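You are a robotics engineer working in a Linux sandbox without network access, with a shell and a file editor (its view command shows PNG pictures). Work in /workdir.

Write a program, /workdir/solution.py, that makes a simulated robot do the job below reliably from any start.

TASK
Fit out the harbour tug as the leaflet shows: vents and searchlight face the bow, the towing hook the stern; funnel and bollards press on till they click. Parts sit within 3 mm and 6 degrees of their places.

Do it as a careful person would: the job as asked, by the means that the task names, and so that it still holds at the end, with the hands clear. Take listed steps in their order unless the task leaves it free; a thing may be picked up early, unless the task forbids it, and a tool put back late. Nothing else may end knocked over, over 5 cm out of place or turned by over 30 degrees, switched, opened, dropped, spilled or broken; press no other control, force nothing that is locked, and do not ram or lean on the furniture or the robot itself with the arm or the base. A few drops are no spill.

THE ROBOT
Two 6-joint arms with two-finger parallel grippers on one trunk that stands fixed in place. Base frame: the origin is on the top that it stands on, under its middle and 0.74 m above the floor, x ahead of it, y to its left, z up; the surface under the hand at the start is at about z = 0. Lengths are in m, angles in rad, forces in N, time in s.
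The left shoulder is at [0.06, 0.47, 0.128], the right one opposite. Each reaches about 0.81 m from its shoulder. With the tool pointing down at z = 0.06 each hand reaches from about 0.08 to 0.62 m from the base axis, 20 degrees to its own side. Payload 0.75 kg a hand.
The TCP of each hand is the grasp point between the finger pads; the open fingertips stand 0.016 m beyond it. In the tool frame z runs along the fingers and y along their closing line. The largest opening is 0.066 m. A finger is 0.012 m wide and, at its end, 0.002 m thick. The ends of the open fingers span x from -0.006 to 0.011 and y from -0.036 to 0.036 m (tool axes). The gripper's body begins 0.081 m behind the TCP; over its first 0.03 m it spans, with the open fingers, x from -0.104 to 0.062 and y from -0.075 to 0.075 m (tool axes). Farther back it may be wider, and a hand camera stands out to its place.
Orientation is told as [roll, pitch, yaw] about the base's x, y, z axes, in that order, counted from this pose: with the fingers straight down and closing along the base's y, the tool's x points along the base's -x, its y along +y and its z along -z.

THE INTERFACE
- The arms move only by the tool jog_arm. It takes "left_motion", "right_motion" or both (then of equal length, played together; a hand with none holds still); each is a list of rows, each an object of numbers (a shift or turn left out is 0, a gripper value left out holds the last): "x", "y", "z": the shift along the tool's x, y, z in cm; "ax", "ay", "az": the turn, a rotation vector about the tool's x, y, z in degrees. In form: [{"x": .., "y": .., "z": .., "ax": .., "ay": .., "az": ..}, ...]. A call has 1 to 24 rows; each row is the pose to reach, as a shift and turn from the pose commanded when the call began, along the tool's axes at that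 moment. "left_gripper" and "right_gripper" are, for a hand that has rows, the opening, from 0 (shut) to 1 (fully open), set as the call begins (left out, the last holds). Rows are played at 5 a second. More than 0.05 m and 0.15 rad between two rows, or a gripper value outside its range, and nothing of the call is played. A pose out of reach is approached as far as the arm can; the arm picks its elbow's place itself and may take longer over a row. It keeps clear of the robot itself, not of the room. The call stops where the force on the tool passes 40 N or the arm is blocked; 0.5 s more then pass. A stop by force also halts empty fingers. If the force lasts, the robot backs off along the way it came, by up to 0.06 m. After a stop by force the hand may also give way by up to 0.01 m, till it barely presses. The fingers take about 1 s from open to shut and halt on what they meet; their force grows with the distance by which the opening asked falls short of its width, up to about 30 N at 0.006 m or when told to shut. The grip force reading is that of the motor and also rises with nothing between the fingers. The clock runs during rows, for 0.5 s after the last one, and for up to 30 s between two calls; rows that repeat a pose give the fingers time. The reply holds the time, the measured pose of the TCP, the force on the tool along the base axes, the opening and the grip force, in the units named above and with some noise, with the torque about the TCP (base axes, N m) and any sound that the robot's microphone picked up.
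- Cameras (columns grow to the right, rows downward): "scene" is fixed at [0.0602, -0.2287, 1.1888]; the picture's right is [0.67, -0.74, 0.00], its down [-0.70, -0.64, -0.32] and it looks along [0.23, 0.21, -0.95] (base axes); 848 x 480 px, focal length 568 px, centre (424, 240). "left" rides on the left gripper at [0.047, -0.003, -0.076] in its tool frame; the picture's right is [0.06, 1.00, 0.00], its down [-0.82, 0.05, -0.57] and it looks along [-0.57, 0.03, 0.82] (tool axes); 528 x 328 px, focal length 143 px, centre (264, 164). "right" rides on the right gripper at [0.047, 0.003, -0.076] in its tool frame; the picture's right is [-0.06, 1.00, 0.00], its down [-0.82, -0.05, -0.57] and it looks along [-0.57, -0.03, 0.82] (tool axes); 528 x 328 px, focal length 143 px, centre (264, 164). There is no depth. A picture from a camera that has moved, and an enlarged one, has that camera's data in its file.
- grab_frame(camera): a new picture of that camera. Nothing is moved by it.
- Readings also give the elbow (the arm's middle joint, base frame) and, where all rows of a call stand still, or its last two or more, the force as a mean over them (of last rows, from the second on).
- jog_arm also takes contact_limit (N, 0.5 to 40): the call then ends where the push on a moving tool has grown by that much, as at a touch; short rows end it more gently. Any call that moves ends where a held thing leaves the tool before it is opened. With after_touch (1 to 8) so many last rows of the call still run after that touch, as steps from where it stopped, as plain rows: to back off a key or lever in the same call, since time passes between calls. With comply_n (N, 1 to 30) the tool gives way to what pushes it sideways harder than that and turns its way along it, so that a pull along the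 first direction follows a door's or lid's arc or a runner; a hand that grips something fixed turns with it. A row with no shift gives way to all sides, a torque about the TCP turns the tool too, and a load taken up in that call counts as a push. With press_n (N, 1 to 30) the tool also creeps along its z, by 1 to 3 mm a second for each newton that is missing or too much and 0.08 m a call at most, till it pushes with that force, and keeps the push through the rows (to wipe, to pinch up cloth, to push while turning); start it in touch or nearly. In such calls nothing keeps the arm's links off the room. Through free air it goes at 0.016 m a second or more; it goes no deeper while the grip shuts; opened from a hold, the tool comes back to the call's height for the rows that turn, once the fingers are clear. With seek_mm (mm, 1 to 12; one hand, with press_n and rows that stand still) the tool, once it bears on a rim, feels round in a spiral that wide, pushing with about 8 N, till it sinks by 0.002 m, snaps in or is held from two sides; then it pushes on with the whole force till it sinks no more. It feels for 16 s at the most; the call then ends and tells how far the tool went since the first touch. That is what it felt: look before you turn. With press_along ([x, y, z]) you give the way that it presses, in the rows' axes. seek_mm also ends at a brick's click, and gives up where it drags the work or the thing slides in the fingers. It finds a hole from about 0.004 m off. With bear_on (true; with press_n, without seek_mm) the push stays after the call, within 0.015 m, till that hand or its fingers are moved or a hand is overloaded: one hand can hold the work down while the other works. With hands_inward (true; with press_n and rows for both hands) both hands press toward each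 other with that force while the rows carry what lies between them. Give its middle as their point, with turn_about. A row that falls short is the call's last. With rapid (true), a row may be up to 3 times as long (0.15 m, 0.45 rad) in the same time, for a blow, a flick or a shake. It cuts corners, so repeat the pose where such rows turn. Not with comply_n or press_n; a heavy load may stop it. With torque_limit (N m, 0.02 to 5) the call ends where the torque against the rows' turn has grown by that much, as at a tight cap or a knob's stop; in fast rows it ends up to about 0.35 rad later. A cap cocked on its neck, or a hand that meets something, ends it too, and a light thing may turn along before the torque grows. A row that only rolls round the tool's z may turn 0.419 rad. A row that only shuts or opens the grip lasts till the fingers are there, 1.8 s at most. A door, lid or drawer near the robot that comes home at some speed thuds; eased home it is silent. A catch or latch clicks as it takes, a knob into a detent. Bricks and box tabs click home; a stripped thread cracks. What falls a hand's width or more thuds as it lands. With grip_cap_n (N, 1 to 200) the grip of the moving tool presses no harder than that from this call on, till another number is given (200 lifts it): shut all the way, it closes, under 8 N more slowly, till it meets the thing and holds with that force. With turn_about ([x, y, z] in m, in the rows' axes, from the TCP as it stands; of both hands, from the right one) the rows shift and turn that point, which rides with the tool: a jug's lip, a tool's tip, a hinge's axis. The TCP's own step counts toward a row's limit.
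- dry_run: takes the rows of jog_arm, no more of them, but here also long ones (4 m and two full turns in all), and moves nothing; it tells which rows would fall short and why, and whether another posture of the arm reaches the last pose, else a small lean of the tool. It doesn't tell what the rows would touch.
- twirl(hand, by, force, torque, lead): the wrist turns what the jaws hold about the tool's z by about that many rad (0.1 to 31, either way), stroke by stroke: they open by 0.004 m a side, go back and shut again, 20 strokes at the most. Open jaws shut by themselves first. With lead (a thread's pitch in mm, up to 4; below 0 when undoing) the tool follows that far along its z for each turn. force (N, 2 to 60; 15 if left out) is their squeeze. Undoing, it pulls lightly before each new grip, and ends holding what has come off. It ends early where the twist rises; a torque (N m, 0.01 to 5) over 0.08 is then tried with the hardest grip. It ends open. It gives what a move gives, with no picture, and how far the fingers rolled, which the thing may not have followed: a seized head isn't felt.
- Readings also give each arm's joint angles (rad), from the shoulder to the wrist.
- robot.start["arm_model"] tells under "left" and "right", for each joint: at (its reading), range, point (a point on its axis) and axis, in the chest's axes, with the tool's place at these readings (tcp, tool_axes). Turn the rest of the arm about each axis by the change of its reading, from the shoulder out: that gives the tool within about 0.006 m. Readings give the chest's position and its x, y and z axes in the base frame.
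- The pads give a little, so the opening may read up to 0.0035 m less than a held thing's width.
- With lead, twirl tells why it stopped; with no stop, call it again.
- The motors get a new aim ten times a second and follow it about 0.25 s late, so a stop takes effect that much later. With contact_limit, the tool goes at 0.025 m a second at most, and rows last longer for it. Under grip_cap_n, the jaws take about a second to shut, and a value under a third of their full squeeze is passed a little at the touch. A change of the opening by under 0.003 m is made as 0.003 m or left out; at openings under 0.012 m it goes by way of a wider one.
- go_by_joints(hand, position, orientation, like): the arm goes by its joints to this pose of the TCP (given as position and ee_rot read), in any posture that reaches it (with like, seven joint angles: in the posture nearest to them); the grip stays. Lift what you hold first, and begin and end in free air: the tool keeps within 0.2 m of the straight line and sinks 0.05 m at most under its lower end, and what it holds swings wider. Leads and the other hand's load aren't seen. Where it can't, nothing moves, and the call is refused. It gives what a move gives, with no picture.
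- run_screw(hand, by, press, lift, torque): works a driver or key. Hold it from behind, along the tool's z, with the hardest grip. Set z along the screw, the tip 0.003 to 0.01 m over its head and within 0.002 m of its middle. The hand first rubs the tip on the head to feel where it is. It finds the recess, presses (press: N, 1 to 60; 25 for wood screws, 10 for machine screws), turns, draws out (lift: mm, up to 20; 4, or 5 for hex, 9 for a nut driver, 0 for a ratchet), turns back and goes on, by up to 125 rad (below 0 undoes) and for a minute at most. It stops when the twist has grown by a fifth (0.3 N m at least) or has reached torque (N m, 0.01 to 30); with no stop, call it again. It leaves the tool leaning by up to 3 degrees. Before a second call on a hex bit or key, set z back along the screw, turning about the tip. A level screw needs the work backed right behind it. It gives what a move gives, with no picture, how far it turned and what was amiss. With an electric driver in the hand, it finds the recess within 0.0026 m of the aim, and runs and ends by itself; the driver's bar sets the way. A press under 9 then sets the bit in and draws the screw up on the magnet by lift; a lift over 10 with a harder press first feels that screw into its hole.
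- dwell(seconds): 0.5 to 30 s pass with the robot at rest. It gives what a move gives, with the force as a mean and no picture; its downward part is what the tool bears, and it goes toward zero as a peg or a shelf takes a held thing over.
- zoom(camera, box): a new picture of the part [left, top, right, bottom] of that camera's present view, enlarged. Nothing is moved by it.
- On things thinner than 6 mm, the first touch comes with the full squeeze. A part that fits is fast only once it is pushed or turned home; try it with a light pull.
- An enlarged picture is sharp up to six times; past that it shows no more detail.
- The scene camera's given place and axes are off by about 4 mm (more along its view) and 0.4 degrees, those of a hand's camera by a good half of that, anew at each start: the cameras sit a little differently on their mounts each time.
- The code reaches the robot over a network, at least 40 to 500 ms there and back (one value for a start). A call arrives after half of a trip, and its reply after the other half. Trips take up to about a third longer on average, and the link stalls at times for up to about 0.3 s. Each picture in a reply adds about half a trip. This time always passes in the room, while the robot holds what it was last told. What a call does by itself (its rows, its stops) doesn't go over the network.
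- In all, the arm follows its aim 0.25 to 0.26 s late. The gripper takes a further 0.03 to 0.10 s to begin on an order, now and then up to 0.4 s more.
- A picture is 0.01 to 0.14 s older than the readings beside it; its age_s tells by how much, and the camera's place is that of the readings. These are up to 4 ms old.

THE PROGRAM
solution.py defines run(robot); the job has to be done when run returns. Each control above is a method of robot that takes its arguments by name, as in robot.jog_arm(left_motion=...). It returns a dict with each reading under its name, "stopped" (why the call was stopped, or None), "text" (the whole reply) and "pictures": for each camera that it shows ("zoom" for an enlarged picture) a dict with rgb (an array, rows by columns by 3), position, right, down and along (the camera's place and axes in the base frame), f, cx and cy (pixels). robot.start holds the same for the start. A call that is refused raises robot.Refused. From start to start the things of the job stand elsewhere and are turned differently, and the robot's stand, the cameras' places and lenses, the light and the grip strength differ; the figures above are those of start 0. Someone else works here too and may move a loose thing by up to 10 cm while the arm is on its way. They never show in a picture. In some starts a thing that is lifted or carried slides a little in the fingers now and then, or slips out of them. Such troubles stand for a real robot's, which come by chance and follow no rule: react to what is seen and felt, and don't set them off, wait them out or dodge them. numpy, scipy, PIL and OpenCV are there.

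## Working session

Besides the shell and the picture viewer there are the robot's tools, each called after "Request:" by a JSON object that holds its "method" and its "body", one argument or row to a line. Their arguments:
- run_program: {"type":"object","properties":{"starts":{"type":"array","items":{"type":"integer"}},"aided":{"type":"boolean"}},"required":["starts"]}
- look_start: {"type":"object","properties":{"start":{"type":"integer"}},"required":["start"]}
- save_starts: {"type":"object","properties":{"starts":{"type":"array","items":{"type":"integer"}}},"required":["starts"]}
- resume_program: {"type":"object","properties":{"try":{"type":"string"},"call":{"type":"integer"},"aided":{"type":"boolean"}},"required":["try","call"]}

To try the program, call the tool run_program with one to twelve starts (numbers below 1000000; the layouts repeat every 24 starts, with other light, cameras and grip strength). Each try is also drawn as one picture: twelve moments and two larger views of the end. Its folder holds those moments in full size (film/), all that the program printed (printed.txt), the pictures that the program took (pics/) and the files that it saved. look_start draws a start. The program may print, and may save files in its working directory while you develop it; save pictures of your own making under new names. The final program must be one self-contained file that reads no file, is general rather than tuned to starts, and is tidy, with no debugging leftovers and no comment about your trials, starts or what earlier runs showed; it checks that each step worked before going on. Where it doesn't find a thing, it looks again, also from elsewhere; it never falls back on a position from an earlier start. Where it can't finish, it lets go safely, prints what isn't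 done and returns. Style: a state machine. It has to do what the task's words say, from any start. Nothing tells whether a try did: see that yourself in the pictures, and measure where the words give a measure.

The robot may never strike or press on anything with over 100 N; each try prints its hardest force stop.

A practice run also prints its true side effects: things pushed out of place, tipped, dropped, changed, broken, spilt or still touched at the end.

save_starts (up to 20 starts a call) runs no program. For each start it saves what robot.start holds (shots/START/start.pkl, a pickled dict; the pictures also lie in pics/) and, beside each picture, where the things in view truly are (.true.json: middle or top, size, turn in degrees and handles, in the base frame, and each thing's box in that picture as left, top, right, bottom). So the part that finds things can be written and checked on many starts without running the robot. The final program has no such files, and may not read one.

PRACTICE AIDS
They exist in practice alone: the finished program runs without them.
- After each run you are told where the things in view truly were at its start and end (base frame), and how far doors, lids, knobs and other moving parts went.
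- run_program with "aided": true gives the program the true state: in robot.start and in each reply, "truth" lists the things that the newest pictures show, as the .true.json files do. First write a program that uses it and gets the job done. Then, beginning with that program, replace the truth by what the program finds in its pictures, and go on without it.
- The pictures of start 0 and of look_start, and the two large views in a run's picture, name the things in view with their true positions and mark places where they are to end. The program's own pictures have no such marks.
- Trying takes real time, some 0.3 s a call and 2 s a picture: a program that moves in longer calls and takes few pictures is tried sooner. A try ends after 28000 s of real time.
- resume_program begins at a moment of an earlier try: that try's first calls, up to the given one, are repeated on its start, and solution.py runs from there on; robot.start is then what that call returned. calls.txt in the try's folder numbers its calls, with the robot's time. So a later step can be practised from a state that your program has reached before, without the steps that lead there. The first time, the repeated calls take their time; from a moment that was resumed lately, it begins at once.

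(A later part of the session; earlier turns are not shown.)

```bash
cd /workdir && cat src/a_geom.py src/b_shape.py
```

```text
import numpy as np
import cv2
from scipy.spatial import ConvexHull, cKDTree
from scipy.spatial.transform import Rotation

# ---------------------------------------------------------------- geometry

MM = 1e-3
DEG = np.pi / 180
UP = np.array([0.0, 0.0, 1.0])


def unit(v):
    v = np.asarray(v, float)
    return v / np.maximum(np.linalg.norm(v, axis=-1, keepdims=True), 1e-12)


def rot_x(a):
    c, s = np.cos(a), np.sin(a)
    return np.array([[1, 0, 0], [0, c, -s], [0, s, c]])


def rot_y(a):
    c, s = np.cos(a), np.sin(a)
    return np.array([[c, 0, s], [0, 1, 0], [-s, 0, c]])


def rot_z(a):
    c, s = np.cos(a), np.sin(a)
    return np.array([[c, -s, 0], [s, c, 0], [0, 0, 1]])


def spin(axis, angles):
    """Rotation matrices about one coordinate axis."""
    i, j = (axis + 1) % 3, (axis + 2) % 3
    R = np.zeros(np.shape(angles) + (3, 3))
    R[..., axis, axis] = 1
    R[..., i, i] = R[..., j, j] = np.cos(angles)
    R[..., j, i] = np.sin(angles)
    R[..., i, j] = -R[..., j, i]
    return R


def frames(positions, axes):
    T = np.zeros(np.broadcast_shapes(np.shape(positions)[:-1], np.shape(axes)[:-2]) + (4, 4))
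    T[..., :3, :3], T[..., :3, 3], T[..., 3, 3] = axes, positions, 1
    return T


def frame(position=(0, 0, 0), axes=None):
    """A pose as a 4 x 4 matrix."""
    T = np.eye(4)
    T[:3, 3] = position
    if axes is not None:
        T[:3, :3] = axes
    return T


def inverse(T):
    return frame(-T[:3, :3].T @ T[:3, 3], T[:3, :3].T)


def apply(T, points):
    return np.asarray(points) @ T[:3, :3].T + T[:3, 3]


def shifted(T, by):
    """The pose T moved by a vector of the outer frame."""
    return frame(T[:3, 3] + by, T[:3, :3])


def from_twist(twist):
    return frame(twist[:3], cv2.Rodrigues(np.array(twist[3:], float))[0])


def to_twist(T):
    return np.r_[T[:3, 3], Rotation.from_matrix(T[:3, :3]).as_rotvec()]


def gap(A, B):
    """Distance and angle between two poses."""
    twist = to_twist(inverse(A) @ B)
    return np.linalg.norm(twist[:3]), np.linalg.norm(twist[3:])


def blend(A, B, share):
    return A @ from_twist(to_twist(inverse(A) @ B) * share)


def skew(v):
    return np.array([[0, -v[2], v[1]], [v[2], 0, -v[0]], [-v[1], v[0], 0]])


def adjoint(T):
    """Carries a small twist from the inner frame of T to its outer frame."""
    R = T[:3, :3]
    return np.block([[R, skew(T[:3, 3]) @ R], [np.zeros((3, 3)), R]])


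def spread(shift, turn):
    """Covariance of a twist from its deviations in mm and degrees."""
    return np.diag(np.r_[np.ones(3) * shift * MM, np.ones(3) * turn * DEG] ** 2)


def heading(v):
    return np.arctan2(v[1], v[0])


def wrap(angle, period=2 * np.pi):
    return (angle + period / 2) % period - period / 2


# ---------------------------------------------------------------- shapes


def oblong(z, length, width, x=0.0, y=0.0):
    """A level rectangular ring, sizes in mm."""
    return np.array([[x + sx * length / 2, y + sy * width / 2, z]
                     for sx, sy in ((1, 1), (-1, 1), (-1, -1), (1, -1))])


def oval(z, length, width=None, x=0.0, y=0.0, sides=20):
    """A level round or elliptic ring, sizes in mm."""
    a = (np.arange(sides) + 0.5) * 2 * np.pi / sides
    grow = 0.5 + 0.8 / sides ** 2
    return np.c_[x + grow * length * np.cos(a), y + grow * (width or length) * np.sin(a), np.full(sides, z)]


def edge_rows(a, b, left, right, radius=0.0, crease=1.0, rim=1.0, tone=(0, 0, 0)):
    """Edges as rows: two ends, two face normals, rounding, weights as a crease and as a rim, colour step."""
    return np.c_[a, b, left, right, np.outer(np.ones(len(a)), [radius, 0, rim, *tone])] + np.outer(
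        crease, np.arange(18) == 13)


class Solid:
    """A convex body lofted through rings (mm), with edges rounded by a radius."""

    def __init__(self, rings, colour=None, radius=0.0, place=None, crease=0.6):
        rings = np.array(rings, float) * MM
        if place is not None:
            rings = apply(place, rings)
        self.colour, self.radius, self.corners = colour, radius * MM, rings.reshape(-1, 3)
        centre = self.corners.mean(0)
        after = np.roll(rings, -1, 1)
        cells = (rings[:-1] + after[:-1] + rings[1:] + after[1:]) / 4
        sides = unit(np.cross(after[1:] - rings[:-1], rings[1:] - after[:-1]))
        sides *= np.sign(((cells - centre) * sides).sum(-1, keepdims=True))
        ends = rings[[0, -1]].mean(1)
        caps = unit(np.cross(rings[[0, -1], 0] - ends, rings[[0, -1], 1] - ends))
        caps *= np.sign(((ends - centre) * caps).sum(-1, keepdims=True))
        self.normals = np.r_[sides.reshape(-1, 3), caps]
        self.offsets = (self.corners @ self.normals.T).max(0) + self.radius
        count = rings.shape[1]
        below = np.r_[np.tile(caps[0], (1, count, 1)), sides]
        above = np.r_[sides, np.tile(caps[1], (1, count, 1))]
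        ends_a, ends_b, left, right = (
            np.r_[u.reshape(-1, 3), v.reshape(-1, 3)]
            for u, v in ((rings, rings[:-1]), (after, rings[1:]), (below, np.roll(sides, 1, 1)), (above, sides)))
        sharp = crease * ((left * right).sum(1) < np.cos(40 * DEG))
        self.edges = edge_rows(ends_a, ends_b, left, right, self.radius, sharp)
        self.quads = np.stack([rings[:-1], after[:-1], after[1:], rings[1:]], 2).reshape(-1, 4, 3)
        self.rings, self.caps, self.sides = rings, caps, sides.reshape(-1, 3)

    def skin(self, pitch):
        """Points spread evenly over the surface, with their normals."""
        fans = [(np.broadcast_to(ring.mean(0), ring.shape), ring, np.roll(ring, -1, 0),
                 np.broadcast_to(cap, ring.shape)) for ring, cap in zip(self.rings[[0, -1]], self.caps)]
        fans += [(self.quads[:, 0], self.quads[:, k], self.quads[:, k + 1], self.sides) for k in (1, 2)]
        a, b, c, normal = (np.concatenate(part) for part in zip(*fans))
        area = np.cumsum(np.linalg.norm(np.cross(b - a, c - a), axis=1) / 2)
        index = np.arange(max(4, int(area[-1] / pitch ** 2))) + 0.5
        k = np.searchsorted(area, index / len(index) * area[-1])
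        u, v = np.sqrt(index * 0.7548777 % 1)[:, None], (index * 0.5698403 % 1)[:, None]
        return a[k] + u * (b[k] - a[k]) + u * v * (c[k] - b[k]) + self.radius * normal[k], normal[k]


def block(length, width, bottom, top, colour=None, radius=0.0, x=0.0, y=0.0, **more):
    return Solid([oblong(z, length - 2 * radius, width - 2 * radius, x, y) for z in (bottom + radius, top - radius)],
                 colour, radius, **more)


def turned(profile, colour=None, x=0.0, y=0.0, sides=20, **more):
    """A convex body of revolution from (height, diameter) pairs."""
    return Solid([oval(z, d, d, x, y, sides) for z, d in profile], colour, **more)


def drawn_lines(points, normal, other=None, **more):
    """Edge rows for a closed line (mm) on a face, or between two faces."""
    a = np.array(points, float) * MM
    left = np.broadcast_to(normal, a.shape)
    right = left if other is None else np.broadcast_to(other, a.shape)
    return edge_rows(a, np.roll(a, -1, 0), left, right, **more)


class Cover:
    """Convex bodies in one frame, which may hide things or stand in the way."""

    def __init__(self, placed):
        self.planes, low, high = [], [], []
        for solid, T in placed:
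            normals, corners = solid.normals @ T[:3, :3].T, apply(T, solid.corners)
            self.planes.append(np.c_[normals, solid.offsets + normals @ T[:3, 3]].astype(np.float32))
            low.append(corners.min(0) - solid.radius)
            high.append(corners.max(0) + solid.radius)
        self.low, self.high = np.reshape(low, (-1, 3)), np.reshape(high, (-1, 3))

    def hides(self, points, eye, margin=0.0, own=None):
        """Which of the points the eye can't see; own numbers the body that each point lies on."""
        hidden = np.zeros(len(points), bool)
        centres, radii = (self.low + self.high) / 2 - eye, np.linalg.norm(self.high - self.low, axis=1) / 2 + margin
        length = np.linalg.norm(points - eye, axis=1)[:, None]
        ahead = (points - eye) / length @ centres.T
        along = np.clip(ahead, 0, length)
        passed = (centres ** 2).sum(1) - 2 * along * ahead + along ** 2 < radii ** 2
        if own is not None:
            passed &= own[:, None] != np.arange(len(radii))
        for k in np.nonzero(passed.any(0))[0]:
            rays = np.nonzero(passed[:, k] & ~hidden)[0]
            normals, limit = self.planes[k][:, :3], self.planes[k][:, 3:] + np.float32(margin)
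            near = normals @ points[rays].T.astype(np.float32) - limit
            drop = near - (normals @ eye[:, None].astype(np.float32) - limit)
            falling = drop > 0
            cross = near / np.where(falling, drop, np.minimum(drop, -1e-9))
            enter, leave = np.where(falling, cross, 0).max(0, initial=0), np.where(falling, 1, cross).min(0, initial=1)
            hidden[rays] = enter < leave
        return hidden

    def distance(self, points, most):
        """At least how far each point is from the bodies, told up to most."""
        distance = np.full(len(points), most, np.float32)
        points = np.ascontiguousarray(points.T, np.float32)
        for k in np.nonzero(((self.low - most < points.max(1)) & (self.high + most > points.min(1))).all(1))[0]:
            boxed = np.maximum(self.low[k, :, None] - points, points - self.high[k, :, None]).max(0)
            near = np.nonzero(boxed < distance)[0]
            planed = (self.planes[k][:, :3] @ points[:, near] - self.planes[k][:, 3:]).max(0)
            distance[near] = np.minimum(distance[near], np.maximum(planed, boxed[near]))
        return distance


class Model:
    """A rigid thing made of solids, of lines drawn on them, and of bulk whose edges aren't looked for."""

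    def __init__(self, solids, lines=(), bulk=()):
        self.solids = list(solids) + list(bulk)
        self.edges = np.concatenate([s.edges for s in solids] + list(lines))
        self.owner = np.full(len(self.edges), -1)
        own = [k for k, s in enumerate(solids) for _ in s.edges]
        self.owner[:len(own)] = own
        self.cover = Cover(self.placed(np.eye(4)))
        self.low, self.high = self.cover.low.min(0), self.cover.high.max(0)
        self.centre, self.size = (self.low + self.high) / 2, self.high - self.low
        self.box = np.array([[x, y, z] for x in (0, 1) for y in (0, 1) for z in (0, 1)]) * self.size + self.low
        skins = [s.skin(max(np.sort(self.size)[1] / 12, 1.8 * MM)) for s in self.solids]
        points, normals = (np.concatenate(part) for part in zip(*skins))
        outer = self.cover.distance(points + 0.3 * MM * normals, MM) > 0
        self.points, self.normals = points[outer], normals[outer]
        self.bearer = np.concatenate([np.full(len(p), k) for k, (p, _) in enumerate(skins)])[outer]
        self.colours = np.array([s.colour or "" for s in self.solids])[self.bearer]

    def placed(self, T):
        return [(solid, T) for solid in self.solids]

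    def edge_samples(self, eye, step):
        """Edge numbers, shares along them and weights of the edge points that face the eye."""
        e = self.edges
        sight = eye - (e[:, 0:3] + e[:, 3:6]) / 2
        length = np.linalg.norm(np.cross(e[:, 3:6] - e[:, 0:3], sight), axis=1) / (sight ** 2).sum(1)
        sight = unit(sight)
        a, b = (sight * e[:, 6:9]).sum(1), (sight * e[:, 9:12]).sum(1)
        weight = np.where((a > 0) != (b > 0), e[:, 14], e[:, 13] * (np.minimum(a, b) > 0.12))
        shown = np.nonzero(weight > 0)[0]
        if not len(shown):
            return shown, np.zeros(0), np.zeros(0)
        total = np.cumsum(length[shown])
        at = np.arange(step / 2, total[-1], step)
        k = np.searchsorted(total, at)
        return shown[k], 1 - (total[k] - at) / length[shown[k]], weight[shown[k]]

    def edge_points(self, eye, index, share):
        """Places and directions of edge samples, with the rounding as seen from the eye."""
        e = self.edges[index]
        way = unit(e[:, 3:6] - e[:, 0:3])
        points = e[:, 0:3] + share[:, None] * (e[:, 3:6] - e[:, 0:3])
        sight, out = eye - points, unit(e[:, 6:9] + e[:, 9:12])
        rim = ((sight * e[:, 6:9]).sum(1) > 0) != ((sight * e[:, 9:12]).sum(1) > 0)
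        across = unit(np.cross(way, sight))
        across *= np.sign((across * out).sum(1, keepdims=True))
        return points + e[:, 12:13] * np.where(rim[:, None], across, out), way

    def outline(self, eye, step):
        """The visible edge points, their directions and weights, and which samples they are."""
        index, share, weight = self.edge_samples(eye, step)
        points, way = self.edge_points(eye, index, share)
        keep = ~self.cover.hides(points, eye, -0.25 * MM, self.owner[index])
        return points[keep], way[keep], weight[keep], index[keep], share[keep]

    def surface(self, eye):
        """The visible surface points that have a colour, and their colours."""
        keep = ((unit(eye - self.points) * self.normals).sum(1) > 0.3) & (self.colours != "")
        keep[keep] = ~self.cover.hides(self.points[keep], eye, 0.2 * MM, self.bearer[keep])
        return self.points[keep], self.colours[keep]
```

```bash
cd /workdir && cat src/c_view.py
```

```text
# ---------------------------------------------------------------- pictures and fitting


class View:
    """A picture, with the camera's pose and what blocks its sight in some frame."""

    def __init__(self, picture, pose=None, blockers=()):
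        self.rgb = np.asarray(picture["rgb"])
        self.f, self.centre = picture["f"], np.array([picture["cx"], picture["cy"]]) - 0.5
        self.shape = np.array(self.rgb.shape[1::-1])
        self.told = camera_pose(picture)
        self.put(self.told if pose is None else pose, blockers)
        image = cv2.GaussianBlur(self.rgb.astype(np.float32), (0, 0), 0.8)
        self.slope = [cv2.Sobel(image, cv2.CV_32F, dx, 1 - dx, scale=1 / 8) for dx in (1, 0)]
        self.level = cv2.GaussianBlur(image.mean(2), (0, 0), 2.5) + 25
        self.image, self.fields = image, {}

    def put(self, pose, blockers=()):
        self.pose, self.blockers = pose, Cover(list(blockers))
        return self

    def pixels(self, points):
        """Pixel places of points in the camera's own frame."""
        return self.f * points[..., :2] / np.maximum(points[..., 2:], 1e-3) + self.centre

    def project(self, points):
        return self.pixels(apply(inverse(self.pose), points))

    def rays(self, pixels):
        flat = (np.asarray(pixels, float) - self.centre) / self.f
        return np.concatenate([flat, np.ones_like(flat[..., :1])], -1) @ self.pose[:3, :3].T

    def on_level(self, pixels, z):
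        rays = self.rays(pixels)
        return self.pose[:3, 3] + rays * (z - self.pose[2, 3]) / np.minimum(rays[..., 2:], -1e-3)

    def frames(self, points, border=4):
        """Which of the points lie within the picture."""
        local = apply(inverse(self.pose), points)
        at = self.pixels(local)
        return (local[:, 2] > 0.02) & (at > border).all(1) & (at < self.shape - 1 - border).all(1)

    def sees(self, points, margin=1.0 * MM, border=4):
        seen = self.frames(points, border)
        seen[seen] = ~self.blockers.hides(points[seen], self.pose[:3, 3], margin)
        return seen

    def outline(self, model, T, step, blocked=True):
        """The model's edge points that this view shows, with their places and normals in the picture."""
        local = inverse(self.pose) @ T
        found = model.outline(inverse(local)[:3, 3], step / self.f)
        keep = self.sees(apply(T, found[0])) if blocked else slice(None)
        points, way, weight, index, share = (part[keep] for part in found)
        at = self.pixels(apply(local, points))
        along = unit(self.pixels(apply(local, points + 0.1 * MM * way)) - at)
        return Trace(points, at, along[:, ::-1] * [1, -1], weight, model.edges[index, 15:], local, index, share)

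    def crossings(self, trace, reach):
        """Offsets and strengths of the picture's edges along the normals of a trace."""
        steps = np.arange(-reach - 1, reach + 2, dtype=np.float32)
        grid = (trace.at[:, None] + steps[:, None] * trace.normal[:, None]).astype(np.float32)
        gx, gy, level = (cv2.remap(layer, grid, None, cv2.INTER_LINEAR, borderMode=cv2.BORDER_REPLICATE)
                         for layer in (*self.slope, self.level))
        nx, ny = (trace.normal[:, k, None, None].astype(np.float32) for k in (0, 1))
        rise = gx * nx + gy * ny
        toned = np.maximum((rise * trace.tone[:, None]).sum(2), 0)
        across = np.where(trace.tone.any(1)[:, None], toned, np.sqrt((rise ** 2).mean(2)))
        along = np.sqrt(((gx * ny - gy * nx) ** 2).mean(2))
        a, b, c = across[:, :-2], across[:, 1:-1], across[:, 2:]
        offset = steps[1:-1] + np.clip(0.5 * (a - c) / np.minimum(a - 2 * b + c, -1e-6), -0.5, 0.5)
        contrast = np.maximum(b - 1.5 * along[:, 1:-1] - 0.3, 0) / level[:, 1:-1]
        strength = (b >= a) * (b > c) * contrast ** 2 / (contrast ** 2 + 0.02 ** 2)
        best = np.argsort(-strength, 1)[:, :5]
        return np.take_along_axis(offset, best, 1), np.take_along_axis(strength, best, 1)

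    def edge_field(self, blur):
        """For eight directions, how well an edge of that direction is met within about blur pixels."""
        if blur not in self.fields:
            gx, gy = self.slope
            c, s = (gx * gx - gy * gy).mean(2), (2 * gx * gy).mean(2)
            size = np.sqrt(np.hypot(c, s))
            contrast = np.maximum(size - 0.8 * cv2.blur(size, (11, 11)) - 0.3, 0) / self.level
            strength = contrast ** 2 / (contrast ** 2 + 0.02 ** 2) / np.maximum(size ** 2, 1e-6)
            disc = cv2.getStructuringElement(cv2.MORPH_ELLIPSE, (2 * (blur // 2) + 1,) * 2)
            layers = []
            for k in range(8):
                match = c * np.float32(np.cos(k * np.pi / 4)) + s * np.float32(np.sin(k * np.pi / 4))
                layer = np.maximum(2 * match - size ** 2, 0) * strength
                layers.append(cv2.GaussianBlur(cv2.dilate(layer, disc), (0, 0), 0.3 + blur / 3))
            self.fields[blur] = np.array(layers)
        return self.fields[blur]

    def look_up(self, layers, which, points):
        """Values of picture layers at points of the camera's frame; 0 outside the picture."""
        at = np.rint(self.pixels(points)).astype(np.int32)
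        inside = ((at >= 0) & (at < self.shape)).all(-1)
        at[~inside] = 0
        return layers[which, at[..., 1], at[..., 0]] * inside

    def edge_scores(self, trace, moves, blur):
        """The support for a trace after each of the moves, which are given in the camera's frame."""
        P = apply(trace.local, trace.points)
        moved = P @ moves[:, :3, :3].transpose(0, 2, 1) + moves[:, None, :3, 3]
        return self.look_up(self.edge_field(blur), trace.directions(), moved) @ trace.weight / trace.weight.sum()

    def jacobian(self, trace):
        """How the edge points move along their normals with a twist of the thing."""
        P = apply(trace.local, trace.points)
        pull = np.c_[trace.normal, -(trace.normal * P[:, :2]).sum(1) / P[:, 2]] * (self.f / P[:, 2:])
        pull = pull @ trace.local[:3, :3]
        return np.c_[pull, np.cross(trace.points, pull)]


class Trace:
    """Edge points of a model as one view shows them."""

    def __init__(self, points, at, normal, weight, tone, local, index, share):
        self.points, self.at, self.normal, self.weight, self.tone = points, at, normal, weight, tone
        self.local, self.index, self.share = local, index, share

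    def directions(self):
        return np.rint(np.arctan2(self.normal[:, 1], self.normal[:, 0]) / (np.pi / 8)).astype(int) % 8


class Fit:
    """A fitted pose with its covariance and the share of the outline that the picture bears out."""

    def __init__(self, pose, cov, support=0.0, count=0, info=None):
        self.pose, self.cov, self.support, self.count, self.info = pose, cov, support, count, info
        self.score = support


def camera_pose(picture):
    axes = np.array([picture["right"], picture["down"], picture["along"]]).T
    u, _, v = np.linalg.svd(axes)
    return frame(picture["position"], u @ v)


def refine(model, views, start, cov, reaches=(8, 4, 3), step=4.0, prior=None):
    """Draws a model's edges onto those of the pictures; cov is the doubt about the prior pose."""
    T, prior = start, start if prior is None else prior
    stiffness = np.linalg.inv(cov)
    fit = Fit(T, cov)
    for reach in reaches:
        traces = [(view, view.outline(model, T, step)) for view in views]
        traces = [(view, trace) for view, trace in traces if len(trace.at) > 3]
        if not traces:
            return Fit(T, cov)
        found = [view.crossings(trace, max(reach, 3)) for view, trace in traces]
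        offset, strength = (np.concatenate(part) for part in zip(*found))
        J = np.concatenate([view.jacobian(trace) for view, trace in traces])
        weight = np.concatenate([trace.weight for _, trace in traces])
        away, twist = to_twist(inverse(prior) @ T), np.zeros(6)
        for width in np.geomspace(reach / 2, max(reach / 5, 0.7), 6):
            likely = strength * np.exp(-0.5 * ((offset - (J @ twist)[:, None]) / width) ** 2)
            total = likely.sum(1)
            aim = (likely * offset).sum(1) / np.maximum(total, 1e-9)
            trust = weight * total / (total + 0.2) * min(1, step / 12) / width ** 2
            info = (J.T * trust) @ J
            twist = np.linalg.solve(info + stiffness, (J.T * trust) @ aim - stiffness @ away)
        T = T @ from_twist(twist)
        near = (strength * np.exp(-0.5 * ((offset - (J @ twist)[:, None]) / 1.2) ** 2)).max(1)
        fit = Fit(T, np.linalg.inv(info + stiffness), weight @ near / weight.sum(), len(weight), info)
    return fit


def guesses(model, view, T, cov, budget=6000, keep=3):
    """The poses, within the doubt about T, at which the model's edges meet most of the picture's."""
    trace = view.outline(model, T, 4.0)
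    if len(trace.at) > 160:
        trace = view.outline(model, T, len(trace.at) / 35)
    if len(trace.at) < 8:
        return [], 0.0
    root = np.linalg.cholesky(cov)
    pull = view.jacobian(trace) @ root
    power, ways = np.linalg.eigh(pull.T @ pull / len(pull))
    sways, ways = np.sqrt(np.maximum(power[:1:-1], 1e-9)), root @ ways[:, :1:-1]
    step = 2.0
    while np.prod(2 * (3 * sways // step) + 1) > 2 * budget:
        step *= 1.2
    grid = np.stack(np.meshgrid(*[np.arange(-(3 * s // step), 3 * s // step + 1) * step / s for s in sways]), -1)
    grid = grid.reshape(-1, len(sways))
    grid = grid[np.linalg.norm(grid, axis=1) < 3.3]
    twists = grid @ ways.T
    moves = frames(twists[:, :3], Rotation.from_rotvec(twists[:, 3:]).as_matrix())
    scores = view.edge_scores(trace, trace.local @ moves @ inverse(trace.local), 2 * int(0.8 * step + 0.5) + 1)
    scores = scores - 0.006 * (grid ** 2).sum(1)
    found = []
    while len(found) < keep and scores.max() > (0.8 * found[0][0] if found else -1):
        k = scores.argmax()
        found.append((scores[k], T @ moves[k]))
        scores[np.linalg.norm((grid - grid[k]) * sways, axis=1) < 2.5 * step] = -2
    return [(score, pose) for score, pose in found], step


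def locate(model, view, T, cov, step=4.0, budget=6000):
    """Fits a model near the pose T, searching as widely as the doubt about it asks."""
    found, coarse = guesses(model, view, T, cov, budget)
    reaches = [int(reach) for reach in np.geomspace(max(2.5 * coarse, 6), 3, 3 + (coarse > 3))]
    fits = [refine(model, [view], pose, cov, reaches, step, T) for _, pose in found]
    return max(fits, key=lambda fit: fit.support, default=Fit(T, cov))
```

```bash
cd /workdir && cat src/d_things.py src/d_with_kit.py
```

```text
# ---------------------------------------------------------------- the kit and its surroundings (sizes in mm)

DECK, BAY_FLOOR = 78.0, 64.0


def along_x(z, x=0.0):
    return frame([x * MM, 0, z * MM], rot_y(np.pi / 2))


def along_y(z):
    return frame([0, 0, z * MM], rot_x(-np.pi / 2))


def stud(length, width, bottom, height=8.0, x=0.0, y=0.0, colour="brass"):
    rings = [oblong(bottom + z, length - less, width - less, x, y)
             for z, less in ((0, 0), (height - 1.2, 0), (height, 2.4))]
    return Solid(rings, colour, crease=0.3)


def pin(diameter, bottom, height, x, y=0.0):
    profile = [(bottom, diameter), (bottom + height - 1.2, diameter), (bottom + height, diameter - 2.4)]
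    return turned(profile, "brass", x, y, sides=12, crease=0.3)


def portholes(width, places, z, diameter):
    ring = oval(0, diameter, sides=12)
    return [drawn_lines(np.c_[ring[:, 0] + x, np.full(12, side * width / 2), ring[:, 1] + z], [0, side, 0], crease=0.7)
            for side in (1, -1) for x in places]


def prism(outline, bottom, top):
    return Solid([np.c_[outline, np.broadcast_to(z, len(outline))] for z in (bottom, top)])


def hull_model():
    """The hull on its stand: x runs to the bow, from between the hatches; z runs up from the table."""
    stations = np.arange(23)
    x = 8 - 220 * np.cos(np.pi * stations / 22)
    y = [0, 12.84, 24.88, 36, 45.79, 54, 60.41, 64.97, 67.89, 69.41, 69.9, 69.9, 69.69, 68.09, 64.74, 59.3, 51.99,
         43.14, 33.12, 23.07, 13.26, 5.18, 0]
    z = DECK + np.interp(stations, [0, 12, 13, 14, 15, 16, 17, 18, 19, 22],
                         [6.94, 7.38, 8.15, 9.52, 11.2, 13.17, 15.29, 17.62, 19.12, 22.03])
    half = np.c_[x, y, z]
    outer = np.r_[half, half[-2:0:-1] * [1, -1, 1]]
    faces, corners = (unit(np.cross(UP, np.roll(outer, -1, 0) - np.roll(outer, k, 0))) for k in (0, 1))
    inner = outer - 3.15 * corners
    lines = [drawn_lines(inner, UP, tone=(0, 0, 1)), drawn_lines(outer, UP, faces, crease=0, tone=[-0.33] * 3)]
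    lines += [drawn_lines(oblong(DECK, 93, 59, side * 50.5), UP, tone=(-1, 0, 0.6)) for side in (1, -1)]
    fittings = [pin(6, DECK, 8, x, side * y) for x, y in ((-157, 37), (130, 40)) for side in (1, -1)]
    fittings += [stud(length, width, DECK, 8, x)
                 for x, length, width in ((-167, 22, 6), (-111, 6, 6), (118, 6, 6), (163, 8, 18))]
    plan = outer[:, :2]
    rail = [prism(np.r_[plan[[k - 1, k]], inner[[k, k - 1], :2]], DECK, outer[[k - 1, k, k, k - 1], 2])
            for k in range(len(outer))]
    deck = [prism(clipped(plan + 2 * corners[:, :2], low, high), BAY_FLOOR, DECK) for low, high in (
        ((-300, -99), (-97, 99)), ((97, -99), (300, 99)), ((-97, 29.5), (97, 99)), ((-97, -99), (97, -29.5)),
        ((-4, -30), (4, 30)))]
    body = Solid([np.c_[plan[::2] * scale, np.full(22, z)] for z, scale in (
        (12, (0.72, 0.45)), (25, (0.85, 0.73)), (45, (0.96, 0.97)), (BAY_FLOOR, (1.0, 1.05)))])
    return Model(fittings, lines, rail + deck + [body, block(296, 96, 0, 8, x=4), block(350, 30, 0, 20, x=4)])


def clipped(outline, low, high):
    """The part of a convex outline that lies within a box."""
    box = np.float32([low, (high[0], low[1]), high, (low[0], high[1])])
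    return cv2.intersectConvexConvex(np.float32(outline), box)[1][:, 0].astype(float)


def leaflet_model():
    """The leaflet on its prop, from the middle of its lower edge; x runs away from the reader."""
    lean = frame(axes=rot_y(-60 * DEG))
    return Model([block(299, 423, -1.5, 0, x=149.5, place=lean)], bulk=[block(190, 423, 0, 3, x=98)])


def ballast_weight(length=34, width=26, height=22, rounding=1):
    return Model([block(length, width, 0, height, "lead", rounding)])


def battery_pack(length=34.8, width=18.6, height=25.4, rounding=2.5, strap=5.6):
    return Model([block(length, width, 0, height, "blue", rounding),
                  block(strap, width + 0.6, 0.5, height + 0.4, "white", 0.8)])


def radio_receiver(length=28, width=22, height=21, rounding=1.4, label=18, label_width=6):
    return Model([block(length, width, 0, height, "green", rounding),
                  block(label, label_width, height - 1, height + 0.4, "black")])


def drive_motor(length=35, width=22, plate=5, diameter=21, drum=30, axle=17.4, band=6, saddle=25.5, saddle_width=15):
    ends = [(-drum / 2, diameter - 2), (1 - drum / 2, diameter), (drum / 2 - 1, diameter), (drum / 2, diameter - 2)]
    return Model([block(length, width, 0, plate, "black", 0.6), block(saddle, saddle_width, plate, 10, "black", crease=0),
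                  turned(ends, "steel", place=along_x(axle), crease=0.3),
                  turned([(-band / 2, diameter + 0.3), (band / 2, diameter + 0.3)], "red", place=along_x(axle))])


def engine_casing(length=92, width=58, height=36, rounding=1.2, funnel=20, vent=-24, vent_side=18, port=25, pitch=23):
    return Model([block(length, width, 0, height, "ochre", rounding), pin(14, height, 10, funnel)]
                 + [stud(6, 6, height, 8, vent, side * vent_side) for side in (1, -1)],
                 portholes(width, np.arange(-1.5, 2) * pitch, port, 7.2))


def deckhouse(length=92, width=58, height=42, rounding=1.3, tenon=16, tenon_length=24, tenon_width=28, buoy=-28,
              outside=18.7, inside=9.7, port=29.7, pitch=30.6):
    return Model([block(length, width, 0, height, "white", rounding),
                  stud(tenon_length, tenon_width, height, 8, tenon, colour="wood"),
                  turned([(height, outside), (height + 3, outside)], None, buoy)],
                 portholes(width, np.arange(-1, 2) * pitch, port, 7.8) + [drawn_lines(oval(height + 3, inside, x=buoy), UP)])


def wheelhouse(length=44, width=46, height=34, rounding=1.2, tenon_length=24, tenon_width=28, sill=14.3, lintel=27,
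               post=3.7):
    panes = [drawn_lines([rot_z(k * np.pi / 2) @ [across / 2, side * (along / 2 - post), z]
                          for side, z in ((1, sill), (1, lintel), (-1, lintel), (-1, sill))],
                         rot_z(k * np.pi / 2)[:, 0], crease=0.5)
             for k, (across, along) in enumerate([(length, width), (width, length)] * 2)]
    return Model([block(length, width, 0, height, "brown", rounding),
                  stud(tenon_length, tenon_width, height, 5, colour="wood")], panes)


def wheelhouse_roof(length=50, width=54, height=11, rounding=2):
    return Model([block(length, width, 0, height, "pale", rounding), stud(6, 6, height)])


def searchlight(foot=13, height=12, diameter=15, drum=15.2, axle=19.5, lens=13):
    ends = [(-drum / 2, diameter - 2), (1 - drum / 2, diameter), (drum / 2 - 1, diameter), (drum / 2, diameter - 2)]
    return Model([block(foot, foot, 0, height, "brass", 0.6), turned(ends, "brass", place=along_x(axle), crease=0.3),
                  turned([(drum / 2 - 1, lens), (drum / 2 + 0.5, lens)], "white", place=along_x(axle))])


def mast(foot=18, height=16, thick=7.5, thin=5.5, yard=101.7, yard_length=44, spar=2.7, ball=7.6, top=131):
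    round_off = [(top + ball / 2 * (np.sin(a) - 1), ball * np.cos(a)) for a in np.linspace(-1.3, 1.3, 5)]
    return Model([block(foot, foot, 0, height, "white", 1),
                  turned([(height, thick), (top - 0.8 * ball, thin)], "pine", sides=12, crease=0),
                  turned([(-yard_length / 2, spar), (yard_length / 2, spar)], "pine", place=along_y(yard), sides=12, crease=0),
                  turned(round_off, "brass", sides=12, crease=0)])


def anchor_winch(length=22, width=32, height=11, rounding=1, axle=19.5, cheek=18.1, outer=14, inner=11, drum=12):
    return Model([block(length, width, 0, height, "fir", rounding),
                  turned([(-inner, drum), (inner, drum)], "rope", place=along_y(axle))]
                 + [turned([(side * inner, cheek), (side * outer, cheek)], "fir", place=along_y(axle), crease=0.3)
                    for side in (1, -1)])


def towing_post(side=14, height=27.3, rounding=1.5, arm=20, thick=4.2, elbow=-13.5, tip=-15.2, tip_height=28.3):
    rise = frame([elbow * MM, 0, arm * MM], rot_y(np.arctan2(tip - elbow, tip_height - arm)))
    return Model([block(side, side, 0, height, "red", rounding),
                  turned([(elbow - 1, thick), (-side / 2, thick)], "red", place=along_x(arm), sides=10, crease=0),
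                  turned([(0, thick), (np.hypot(tip - elbow, tip_height - arm), thick)], "red", place=rise, sides=10, crease=0)])


def lifeboat(length=56, width=25.3, chock=36, chock_width=18, keel=11, keel_length=45, keel_width=19, bilge=15.3,
             bilge_length=52.2, bilge_width=24.2, sheer=22, ridge=26, ridge_length=36, ridge_width=4, fullness=0.8):
    def lofted(*rings):
        a = np.arange(24) * np.pi / 12
        x, y = np.cos(a) / 2, np.sign(np.sin(a)) * np.abs(np.sin(a)) ** fullness / 2
        return [np.c_[x * long, y * wide, np.full(24, z)] for z, long, wide in rings]
    gunwale = (sheer, length, width)
    return Model([block(chock, chock_width, 0, keel, "brown", 0.8),
                  Solid(lofted((keel, keel_length, keel_width), (bilge, bilge_length, bilge_width), gunwale), "rust", crease=0),
                  Solid(lofted(gunwale, (ridge, ridge_length, ridge_width)), "cream", crease=0)])


def funnel(diameter=32, band=34, band_top=46, height=62, bore=14.6):
    bands = ((0, band, "yellow"), (band, band_top, "red"), (band_top, height, "black"))
    return Model([turned([(low, diameter), (high, diameter)], colour, sides=28) for low, high, colour in bands],
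                 [drawn_lines(oval(0, bore), -UP, crease=0.5)])


def cowl_vent(foot=13, height=12, neck=9.4, axle=34.1, back=-4.2, front=8, narrow=9.9, belly=15.6, mouth=17, throat=14.7):
    cowl = [(back, narrow), ((back + front) / 2, belly), (front, mouth)]
    return Model([block(foot, foot, 0, height, "white", 1), turned([(height, neck), (axle, neck)], "white", sides=14, crease=0),
                  turned(cowl, "white", place=along_x(axle), crease=0),
                  turned([(front - 0.5, throat), (front + 0.1, throat)], "maroon", place=along_x(axle))])


def bollard(diameter=15, flange=2, shaft=12, neck=16.5, brim=18, brim_top=20, height=22, cap=15, crown=8, bore=6.6):
    return Model([turned([(0, diameter), (flange, diameter)], "black", sides=16, crease=0.4),
                  turned([(flange, shaft), (neck, shaft)], "black", sides=16, crease=0),
                  turned([(neck, shaft), (brim, cap), (brim_top, cap), (height, crown)], "black", sides=16, crease=0)],
                 [drawn_lines(oval(0, bore), -UP, crease=0.5)])


def finger_solids(opening):
    """The fingers in the tool frame: blade, shank and carriage of each."""
    sections = ((16.3, -1.7, 8.5, 0, 0.8), (-19.2, -14.4, 15.6, 3.5, 13.2), (-45, -23, 26, 5, 24), (-81, -26, 29, 2, 41))
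    solids = []
    for side in (1, -1):
        rings = [oblong(z, front - back, thick, (front + back) / 2, side * (opening / MM / 2 + inset + thick / 2))
                 for z, back, front, inset, thick in sections]
        solids += [Solid(rings[k:k + 2], crease=0.3) for k in range(3)]
    return solids


def finger_model(opening):
    solids = finger_solids(opening)
    model = Model(solids[::3], bulk=solids[1:3] + solids[4:])
    model.edges[(model.edges[:, 2] < 0) & (model.edges[:, 5] < 0), 13:15] = 0
    return model


def standing_things():
    """The camera's pole and the arms' feet, in the base frame."""
    pole = frame([0, 0, 0.09], rot_y(-17 * DEG))
    solids = [turned([(0, 104), (45, 104)], sides=12), turned([(45, 100), (100, 84)], sides=8),
              turned([(0, 52), (700, 52)], sides=8, place=pole)]
    for y in (470, -470):
        solids += [turned([(0, 212), (12, 212)], x=60, y=y, sides=12), turned([(12, 136), (85, 136)], x=60, y=y, sides=12),
                   turned([(85, 112), (165, 112)], x=60, y=y, sides=12), block(150, 124, 0, 65, x=-50, y=y)]
    return [(solid, np.eye(4)) for solid in solids]


HULL, LEAFLET = hull_model(), leaflet_model()
HAND_BODY = [block(54, 152, -112, -81, x=1.5), block(86, 52, -150, -88, x=-63), block(44, 32, -105, -69, x=42),
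             block(62, 72, -230, -112)]
LINK = block(76, 84, -35, 335)

# ---------------------------------------------------------------- the parts' kinds and places

# Each colour as the logarithms of red and of blue over green and of its brightness, all against the table's grey.
COLOURS = {"black": (0.03, -0.02, -1.15), "blue": (-0.4, 0.47, -0.36), "brass": (0.3, -0.7, -0.55),
           "brown": (0.45, -0.3, -0.7), "cream": (0.02, -0.11, 0.36), "fir": (-0.39, -0.31, -0.88),
           "green": (-0.5, -0.56, -0.58), "lead": (0.0, 0.02, -0.4), "maroon": (0.6, -0.1, -1.2),
           "ochre": (0.26, -0.51, -0.12), "pale": (0.01, -0.01, 0.16), "pine": (0.19, -0.35, -0.02),
           "red": (1.05, -0.08, -0.68), "rope": (0.1, -0.21, 0.02), "rust": (0.7, -0.44, -0.7),
           "steel": (0.03, -0.03, -0.29), "white": (0.01, -0.03, 0.33), "wood": (0.32, -0.38, -0.22),
           "yellow": (0.14, -1.05, -0.04)}
ROUND = 24
FINGERTIP, PAD_MIDDLE = 16.3, 3.4


def pinch(axis, width, places, cost=0.0, depth=4.0):
    """Places where the fingers can close along an axis, reaching past each by depth."""
    return [(np.array(place, float), np.eye(3)[axis] if np.isscalar(axis) else axis, width, cost, depth) for place in places]


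def faces(length, width, heights, cost=0.0, x=0.0):
    """Pinches on the four sides of a block, at their middles and towards their ends."""
    pinches = []
    for axis, across, along in ((1, width, length), (0, length, width)):
        steps = [0.0] if along < 30 else np.linspace(7 - along / 2, along / 2 - 7, 3 if along < 60 else 5)
        for step in steps if across < 60 else ():
            pinches += pinch(axis, across, [[x + step * axis, step * (1 - axis), z] for z in heights], cost + abs(step) / 20)
    return pinches


def shaft(diameter, heights, cost=0.0, depth=4.0, x=0.0):
    """Pinches all round an upright cylinder."""
    return [one for a in np.arange(ROUND // 2) * 2 * np.pi / ROUND
            for one in pinch(rot_z(a)[:, 0], diameter, [[x, 0, z] for z in heights], cost, depth)]


class Kind:
    """One kind of part: turns counts its equal turns about z, and it sinks by entry (mm) into its seat."""

    def __init__(self, name, model, turns, pinches, entry=8.0, clicks=False, face=None):
        self.name, self.model, self.turns, self.entry, self.clicks, self.face = name, model, turns, entry * MM, clicks, face
        self.equals = frames(np.zeros(3), spin(2, np.arange(turns) * 2 * np.pi / turns))
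        grasps, widths, costs = [], [], []
        for place, axis, width, cost, depth in pinches:
            for side in (axis, -axis):
                ahead = -UP if abs(side[2]) < 0.5 else np.eye(3)[0]
                axes = np.c_[np.cross(side, ahead), side, ahead] @ spin(1, np.arange(48) * np.pi / 24)
                grasps.append(frames((place - axes @ [PAD_MIDDLE, 0, FINGERTIP - depth]) * MM, axes))
                widths.append(np.full(48, width * MM))
                costs.append(np.full(48, cost))
        self.grasps, self.widths, self.costs = map(np.concatenate, (grasps, widths, costs))
        self.families = self.find_families()
        self.rests = self.find_rests()
        self.usual = [rest for rest in self.rests if abs(rest[2, 2] - (not clicks)) < 0.1][:1]

    def find_families(self):
        """Numbers the grasps so that those which differ by an equal turn have the same number."""
        keys = [(grasps[:, :3] * [1, 1, 1, 50]).reshape(-1, 12) for grasps in (self.grasps, self.equals[-1] @ self.grasps)]
        distance, after = cKDTree(keys[0]).query(keys[1])
        families = np.arange(len(self.grasps))
        after = np.where(distance < 1e-3, after, families)
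        for _ in range(self.turns):
            families = np.minimum(families, families[after])
        return families

    def find_rests(self):
        """The poses in which the part can lie on a level, with its middle over the origin, the steadiest first."""
        points = np.concatenate([s.corners + s.radius * np.sign(s.corners - s.corners.mean(0)) for s in self.model.solids])
        points = points - self.model.points.mean(0)
        ups = -ConvexHull(points).equations[:, :3]
        found = []
        for up in ups[np.unique(ups.round(3), axis=0, return_index=True)[1]]:
            R = Rotation.align_vectors([UP], [up])[0].as_matrix()
            laid = points @ R.T
            foot = cv2.convexHull(np.float32(laid[laid[:, 2] < laid[:, 2].min() + 0.05 * MM, :2] / MM))
            found.append((cv2.pointPolygonTest(foot, (0, 0), True) * MM / -laid[:, 2].min(), R))
        rests = []
        for steadiness, R in sorted(found, key=lambda entry: -entry[0]):
            if steadiness > 0.08 and all((self.equals[:, :3, :3] @ R[2] @ rest[2, :3]).max() < 0.95 for rest in rests):
                lowest = min((s.corners @ R[2]).min() - s.radius for s in self.model.solids)
                rests.append(frame([*-(R @ self.model.centre)[:2], -lowest], R))
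        return rests


class Slot:
    """A part's place (mm) on the hull, or on the part in another slot, and the leaflet's step that fills it."""

    def __init__(self, step, kind, place, bearer=None):
        self.step, self.kind, self.place, self.bearer = step, kind, frame(np.array(place) * MM), bearer
        self.thing = None


def kit_slots():
    """The leaflet's steps; every part's x is to point to the bow."""
    motor = Kind("drive motor", drive_motor(), 2, pinch(1, 21, [[x, 0, 17.4] for x in (0, -9, 9)], depth=3.5)
                 + pinch(0, 30, [[0, 0, 19]], 1.0), entry=4)
    ballast = Kind("ballast weight", ballast_weight(), 2, faces(34, 26, (12, 16)) + pinch(2, 22, [[0, 0, 11]], 1.0), entry=4)
    battery = Kind("battery pack", battery_pack(), 2, faces(35, 19, (13, 18)) + pinch(2, 25.5, [[0, 0, 13]], 1.0), entry=4)
    receiver = Kind("radio receiver", radio_receiver(), 2, faces(28, 22, (11, 15)) + pinch(2, 21, [[0, 0, 10.5]], 1.0), entry=4)
    casing = Kind("engine casing", engine_casing(), 1, faces(92, 58, (24, 29)) + shaft(14, [41], 4.0, 3.5, 20)
                  + pinch(2, 36, [[x, 0, 18] for x in (0, 38, -38)], 3.0), entry=14)
    house = Kind("deckhouse", deckhouse(), 1, faces(92, 58, (26, 34)) + faces(24, 28, [46], 3.0, 16)
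                 + pinch(2, 42, [[x, y, 21] for x in (-8, 38) for y in (-20, 20)], 3.0), entry=14)
    bitt = Kind("bollard", bollard(), ROUND, shaft(12, [10], depth=3.0), clicks=True, face=-UP)
    winch = Kind("anchor winch", anchor_winch(), 2, pinch(1, 28, [[0, 0, 19.5]]) + faces(22, 32, [6.5], 0.8))
    boat = Kind("lifeboat", lifeboat(), 2, pinch(1, 25.3, [[0, 0, 20.5]]) + pinch(0, 36, [[0, 0, 5.5]], 2.0)
                + pinch(2, 26, [[0, 0, 13]], 3.0))
    post = Kind("towing post", towing_post(), 1, pinch(1, 14, [[0, 0, z] for z in (13, 20)]) + pinch(0, 14, [[0, 0, 8]], 1.0)
                + pinch(2, 27.3, [[0, 0, 13.6]], 3.0))
    vent = Kind("cowl vent", cowl_vent(), 1, faces(13, 13, [7.5]) + shaft(9.4, [19], 1.0), face=np.eye(3)[0])
    stack = Kind("funnel", funnel(), ROUND, shaft(32, [34, 46], depth=6.0), entry=10, clicks=True, face=-UP)
    bridge = Kind("wheelhouse", wheelhouse(), 2, faces(44, 46, (17, 25)) + faces(24, 28, [37.5], 4.0))
    roof = Kind("wheelhouse roof", wheelhouse_roof(), 2, faces(50, 54, [6]) + faces(6, 6, [16], 4.0)
                + pinch(2, 11, [[x, y, 5.5] for x, y in ((18, 0), (-18, 0), (0, 20), (0, -20))], 3.0), entry=5)
    lamp = Kind("searchlight", searchlight(), 1, pinch(1, 15, [[0, 0, 19.5]]) + pinch(0, 15.7, [[0, 0, 19.5]], 0.3)
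                + faces(13, 13, [7], 0.3), face=np.eye(3)[0])
    pole = Kind("mast", mast(), 2, shaft(6.8, [56]) + shaft(6.5, [70], 0.3) + shaft(6.3, [84], 1.0) + faces(18, 18, [9]))
    slots = [Slot(2, kind, [x, 0, BAY_FLOOR]) for kind, x in ((motor, -71.5), (ballast, -29.5), (battery, 29.5), (receiver, 71.5))]
    aft, fore = Slot(3, casing, [-50.5, 0, BAY_FLOOR]), Slot(3, house, [50.5, 0, BAY_FLOOR])
    slots += [aft, fore] + [Slot(4, bitt, [x, side * y, DECK]) for x, y in ((-157, 37), (130, 40)) for side in (1, -1)]
    slots += [Slot(5, kind, [x, 0, DECK]) for kind, x in ((winch, 163), (boat, -167), (post, -111))]
    slots += [Slot(6, stack, [20, 0, 36], aft)] + [Slot(6, vent, [-24, y, 36], aft) for y in (18, -18)]
    cabin = Slot(7, bridge, [16, 0, 42], fore)
    top = Slot(8, roof, [0, 0, 34], cabin)
    return slots + [cabin, top, Slot(9, lamp, [0, 0, 11], top), Slot(9, pole, [118, 0, DECK])]
```

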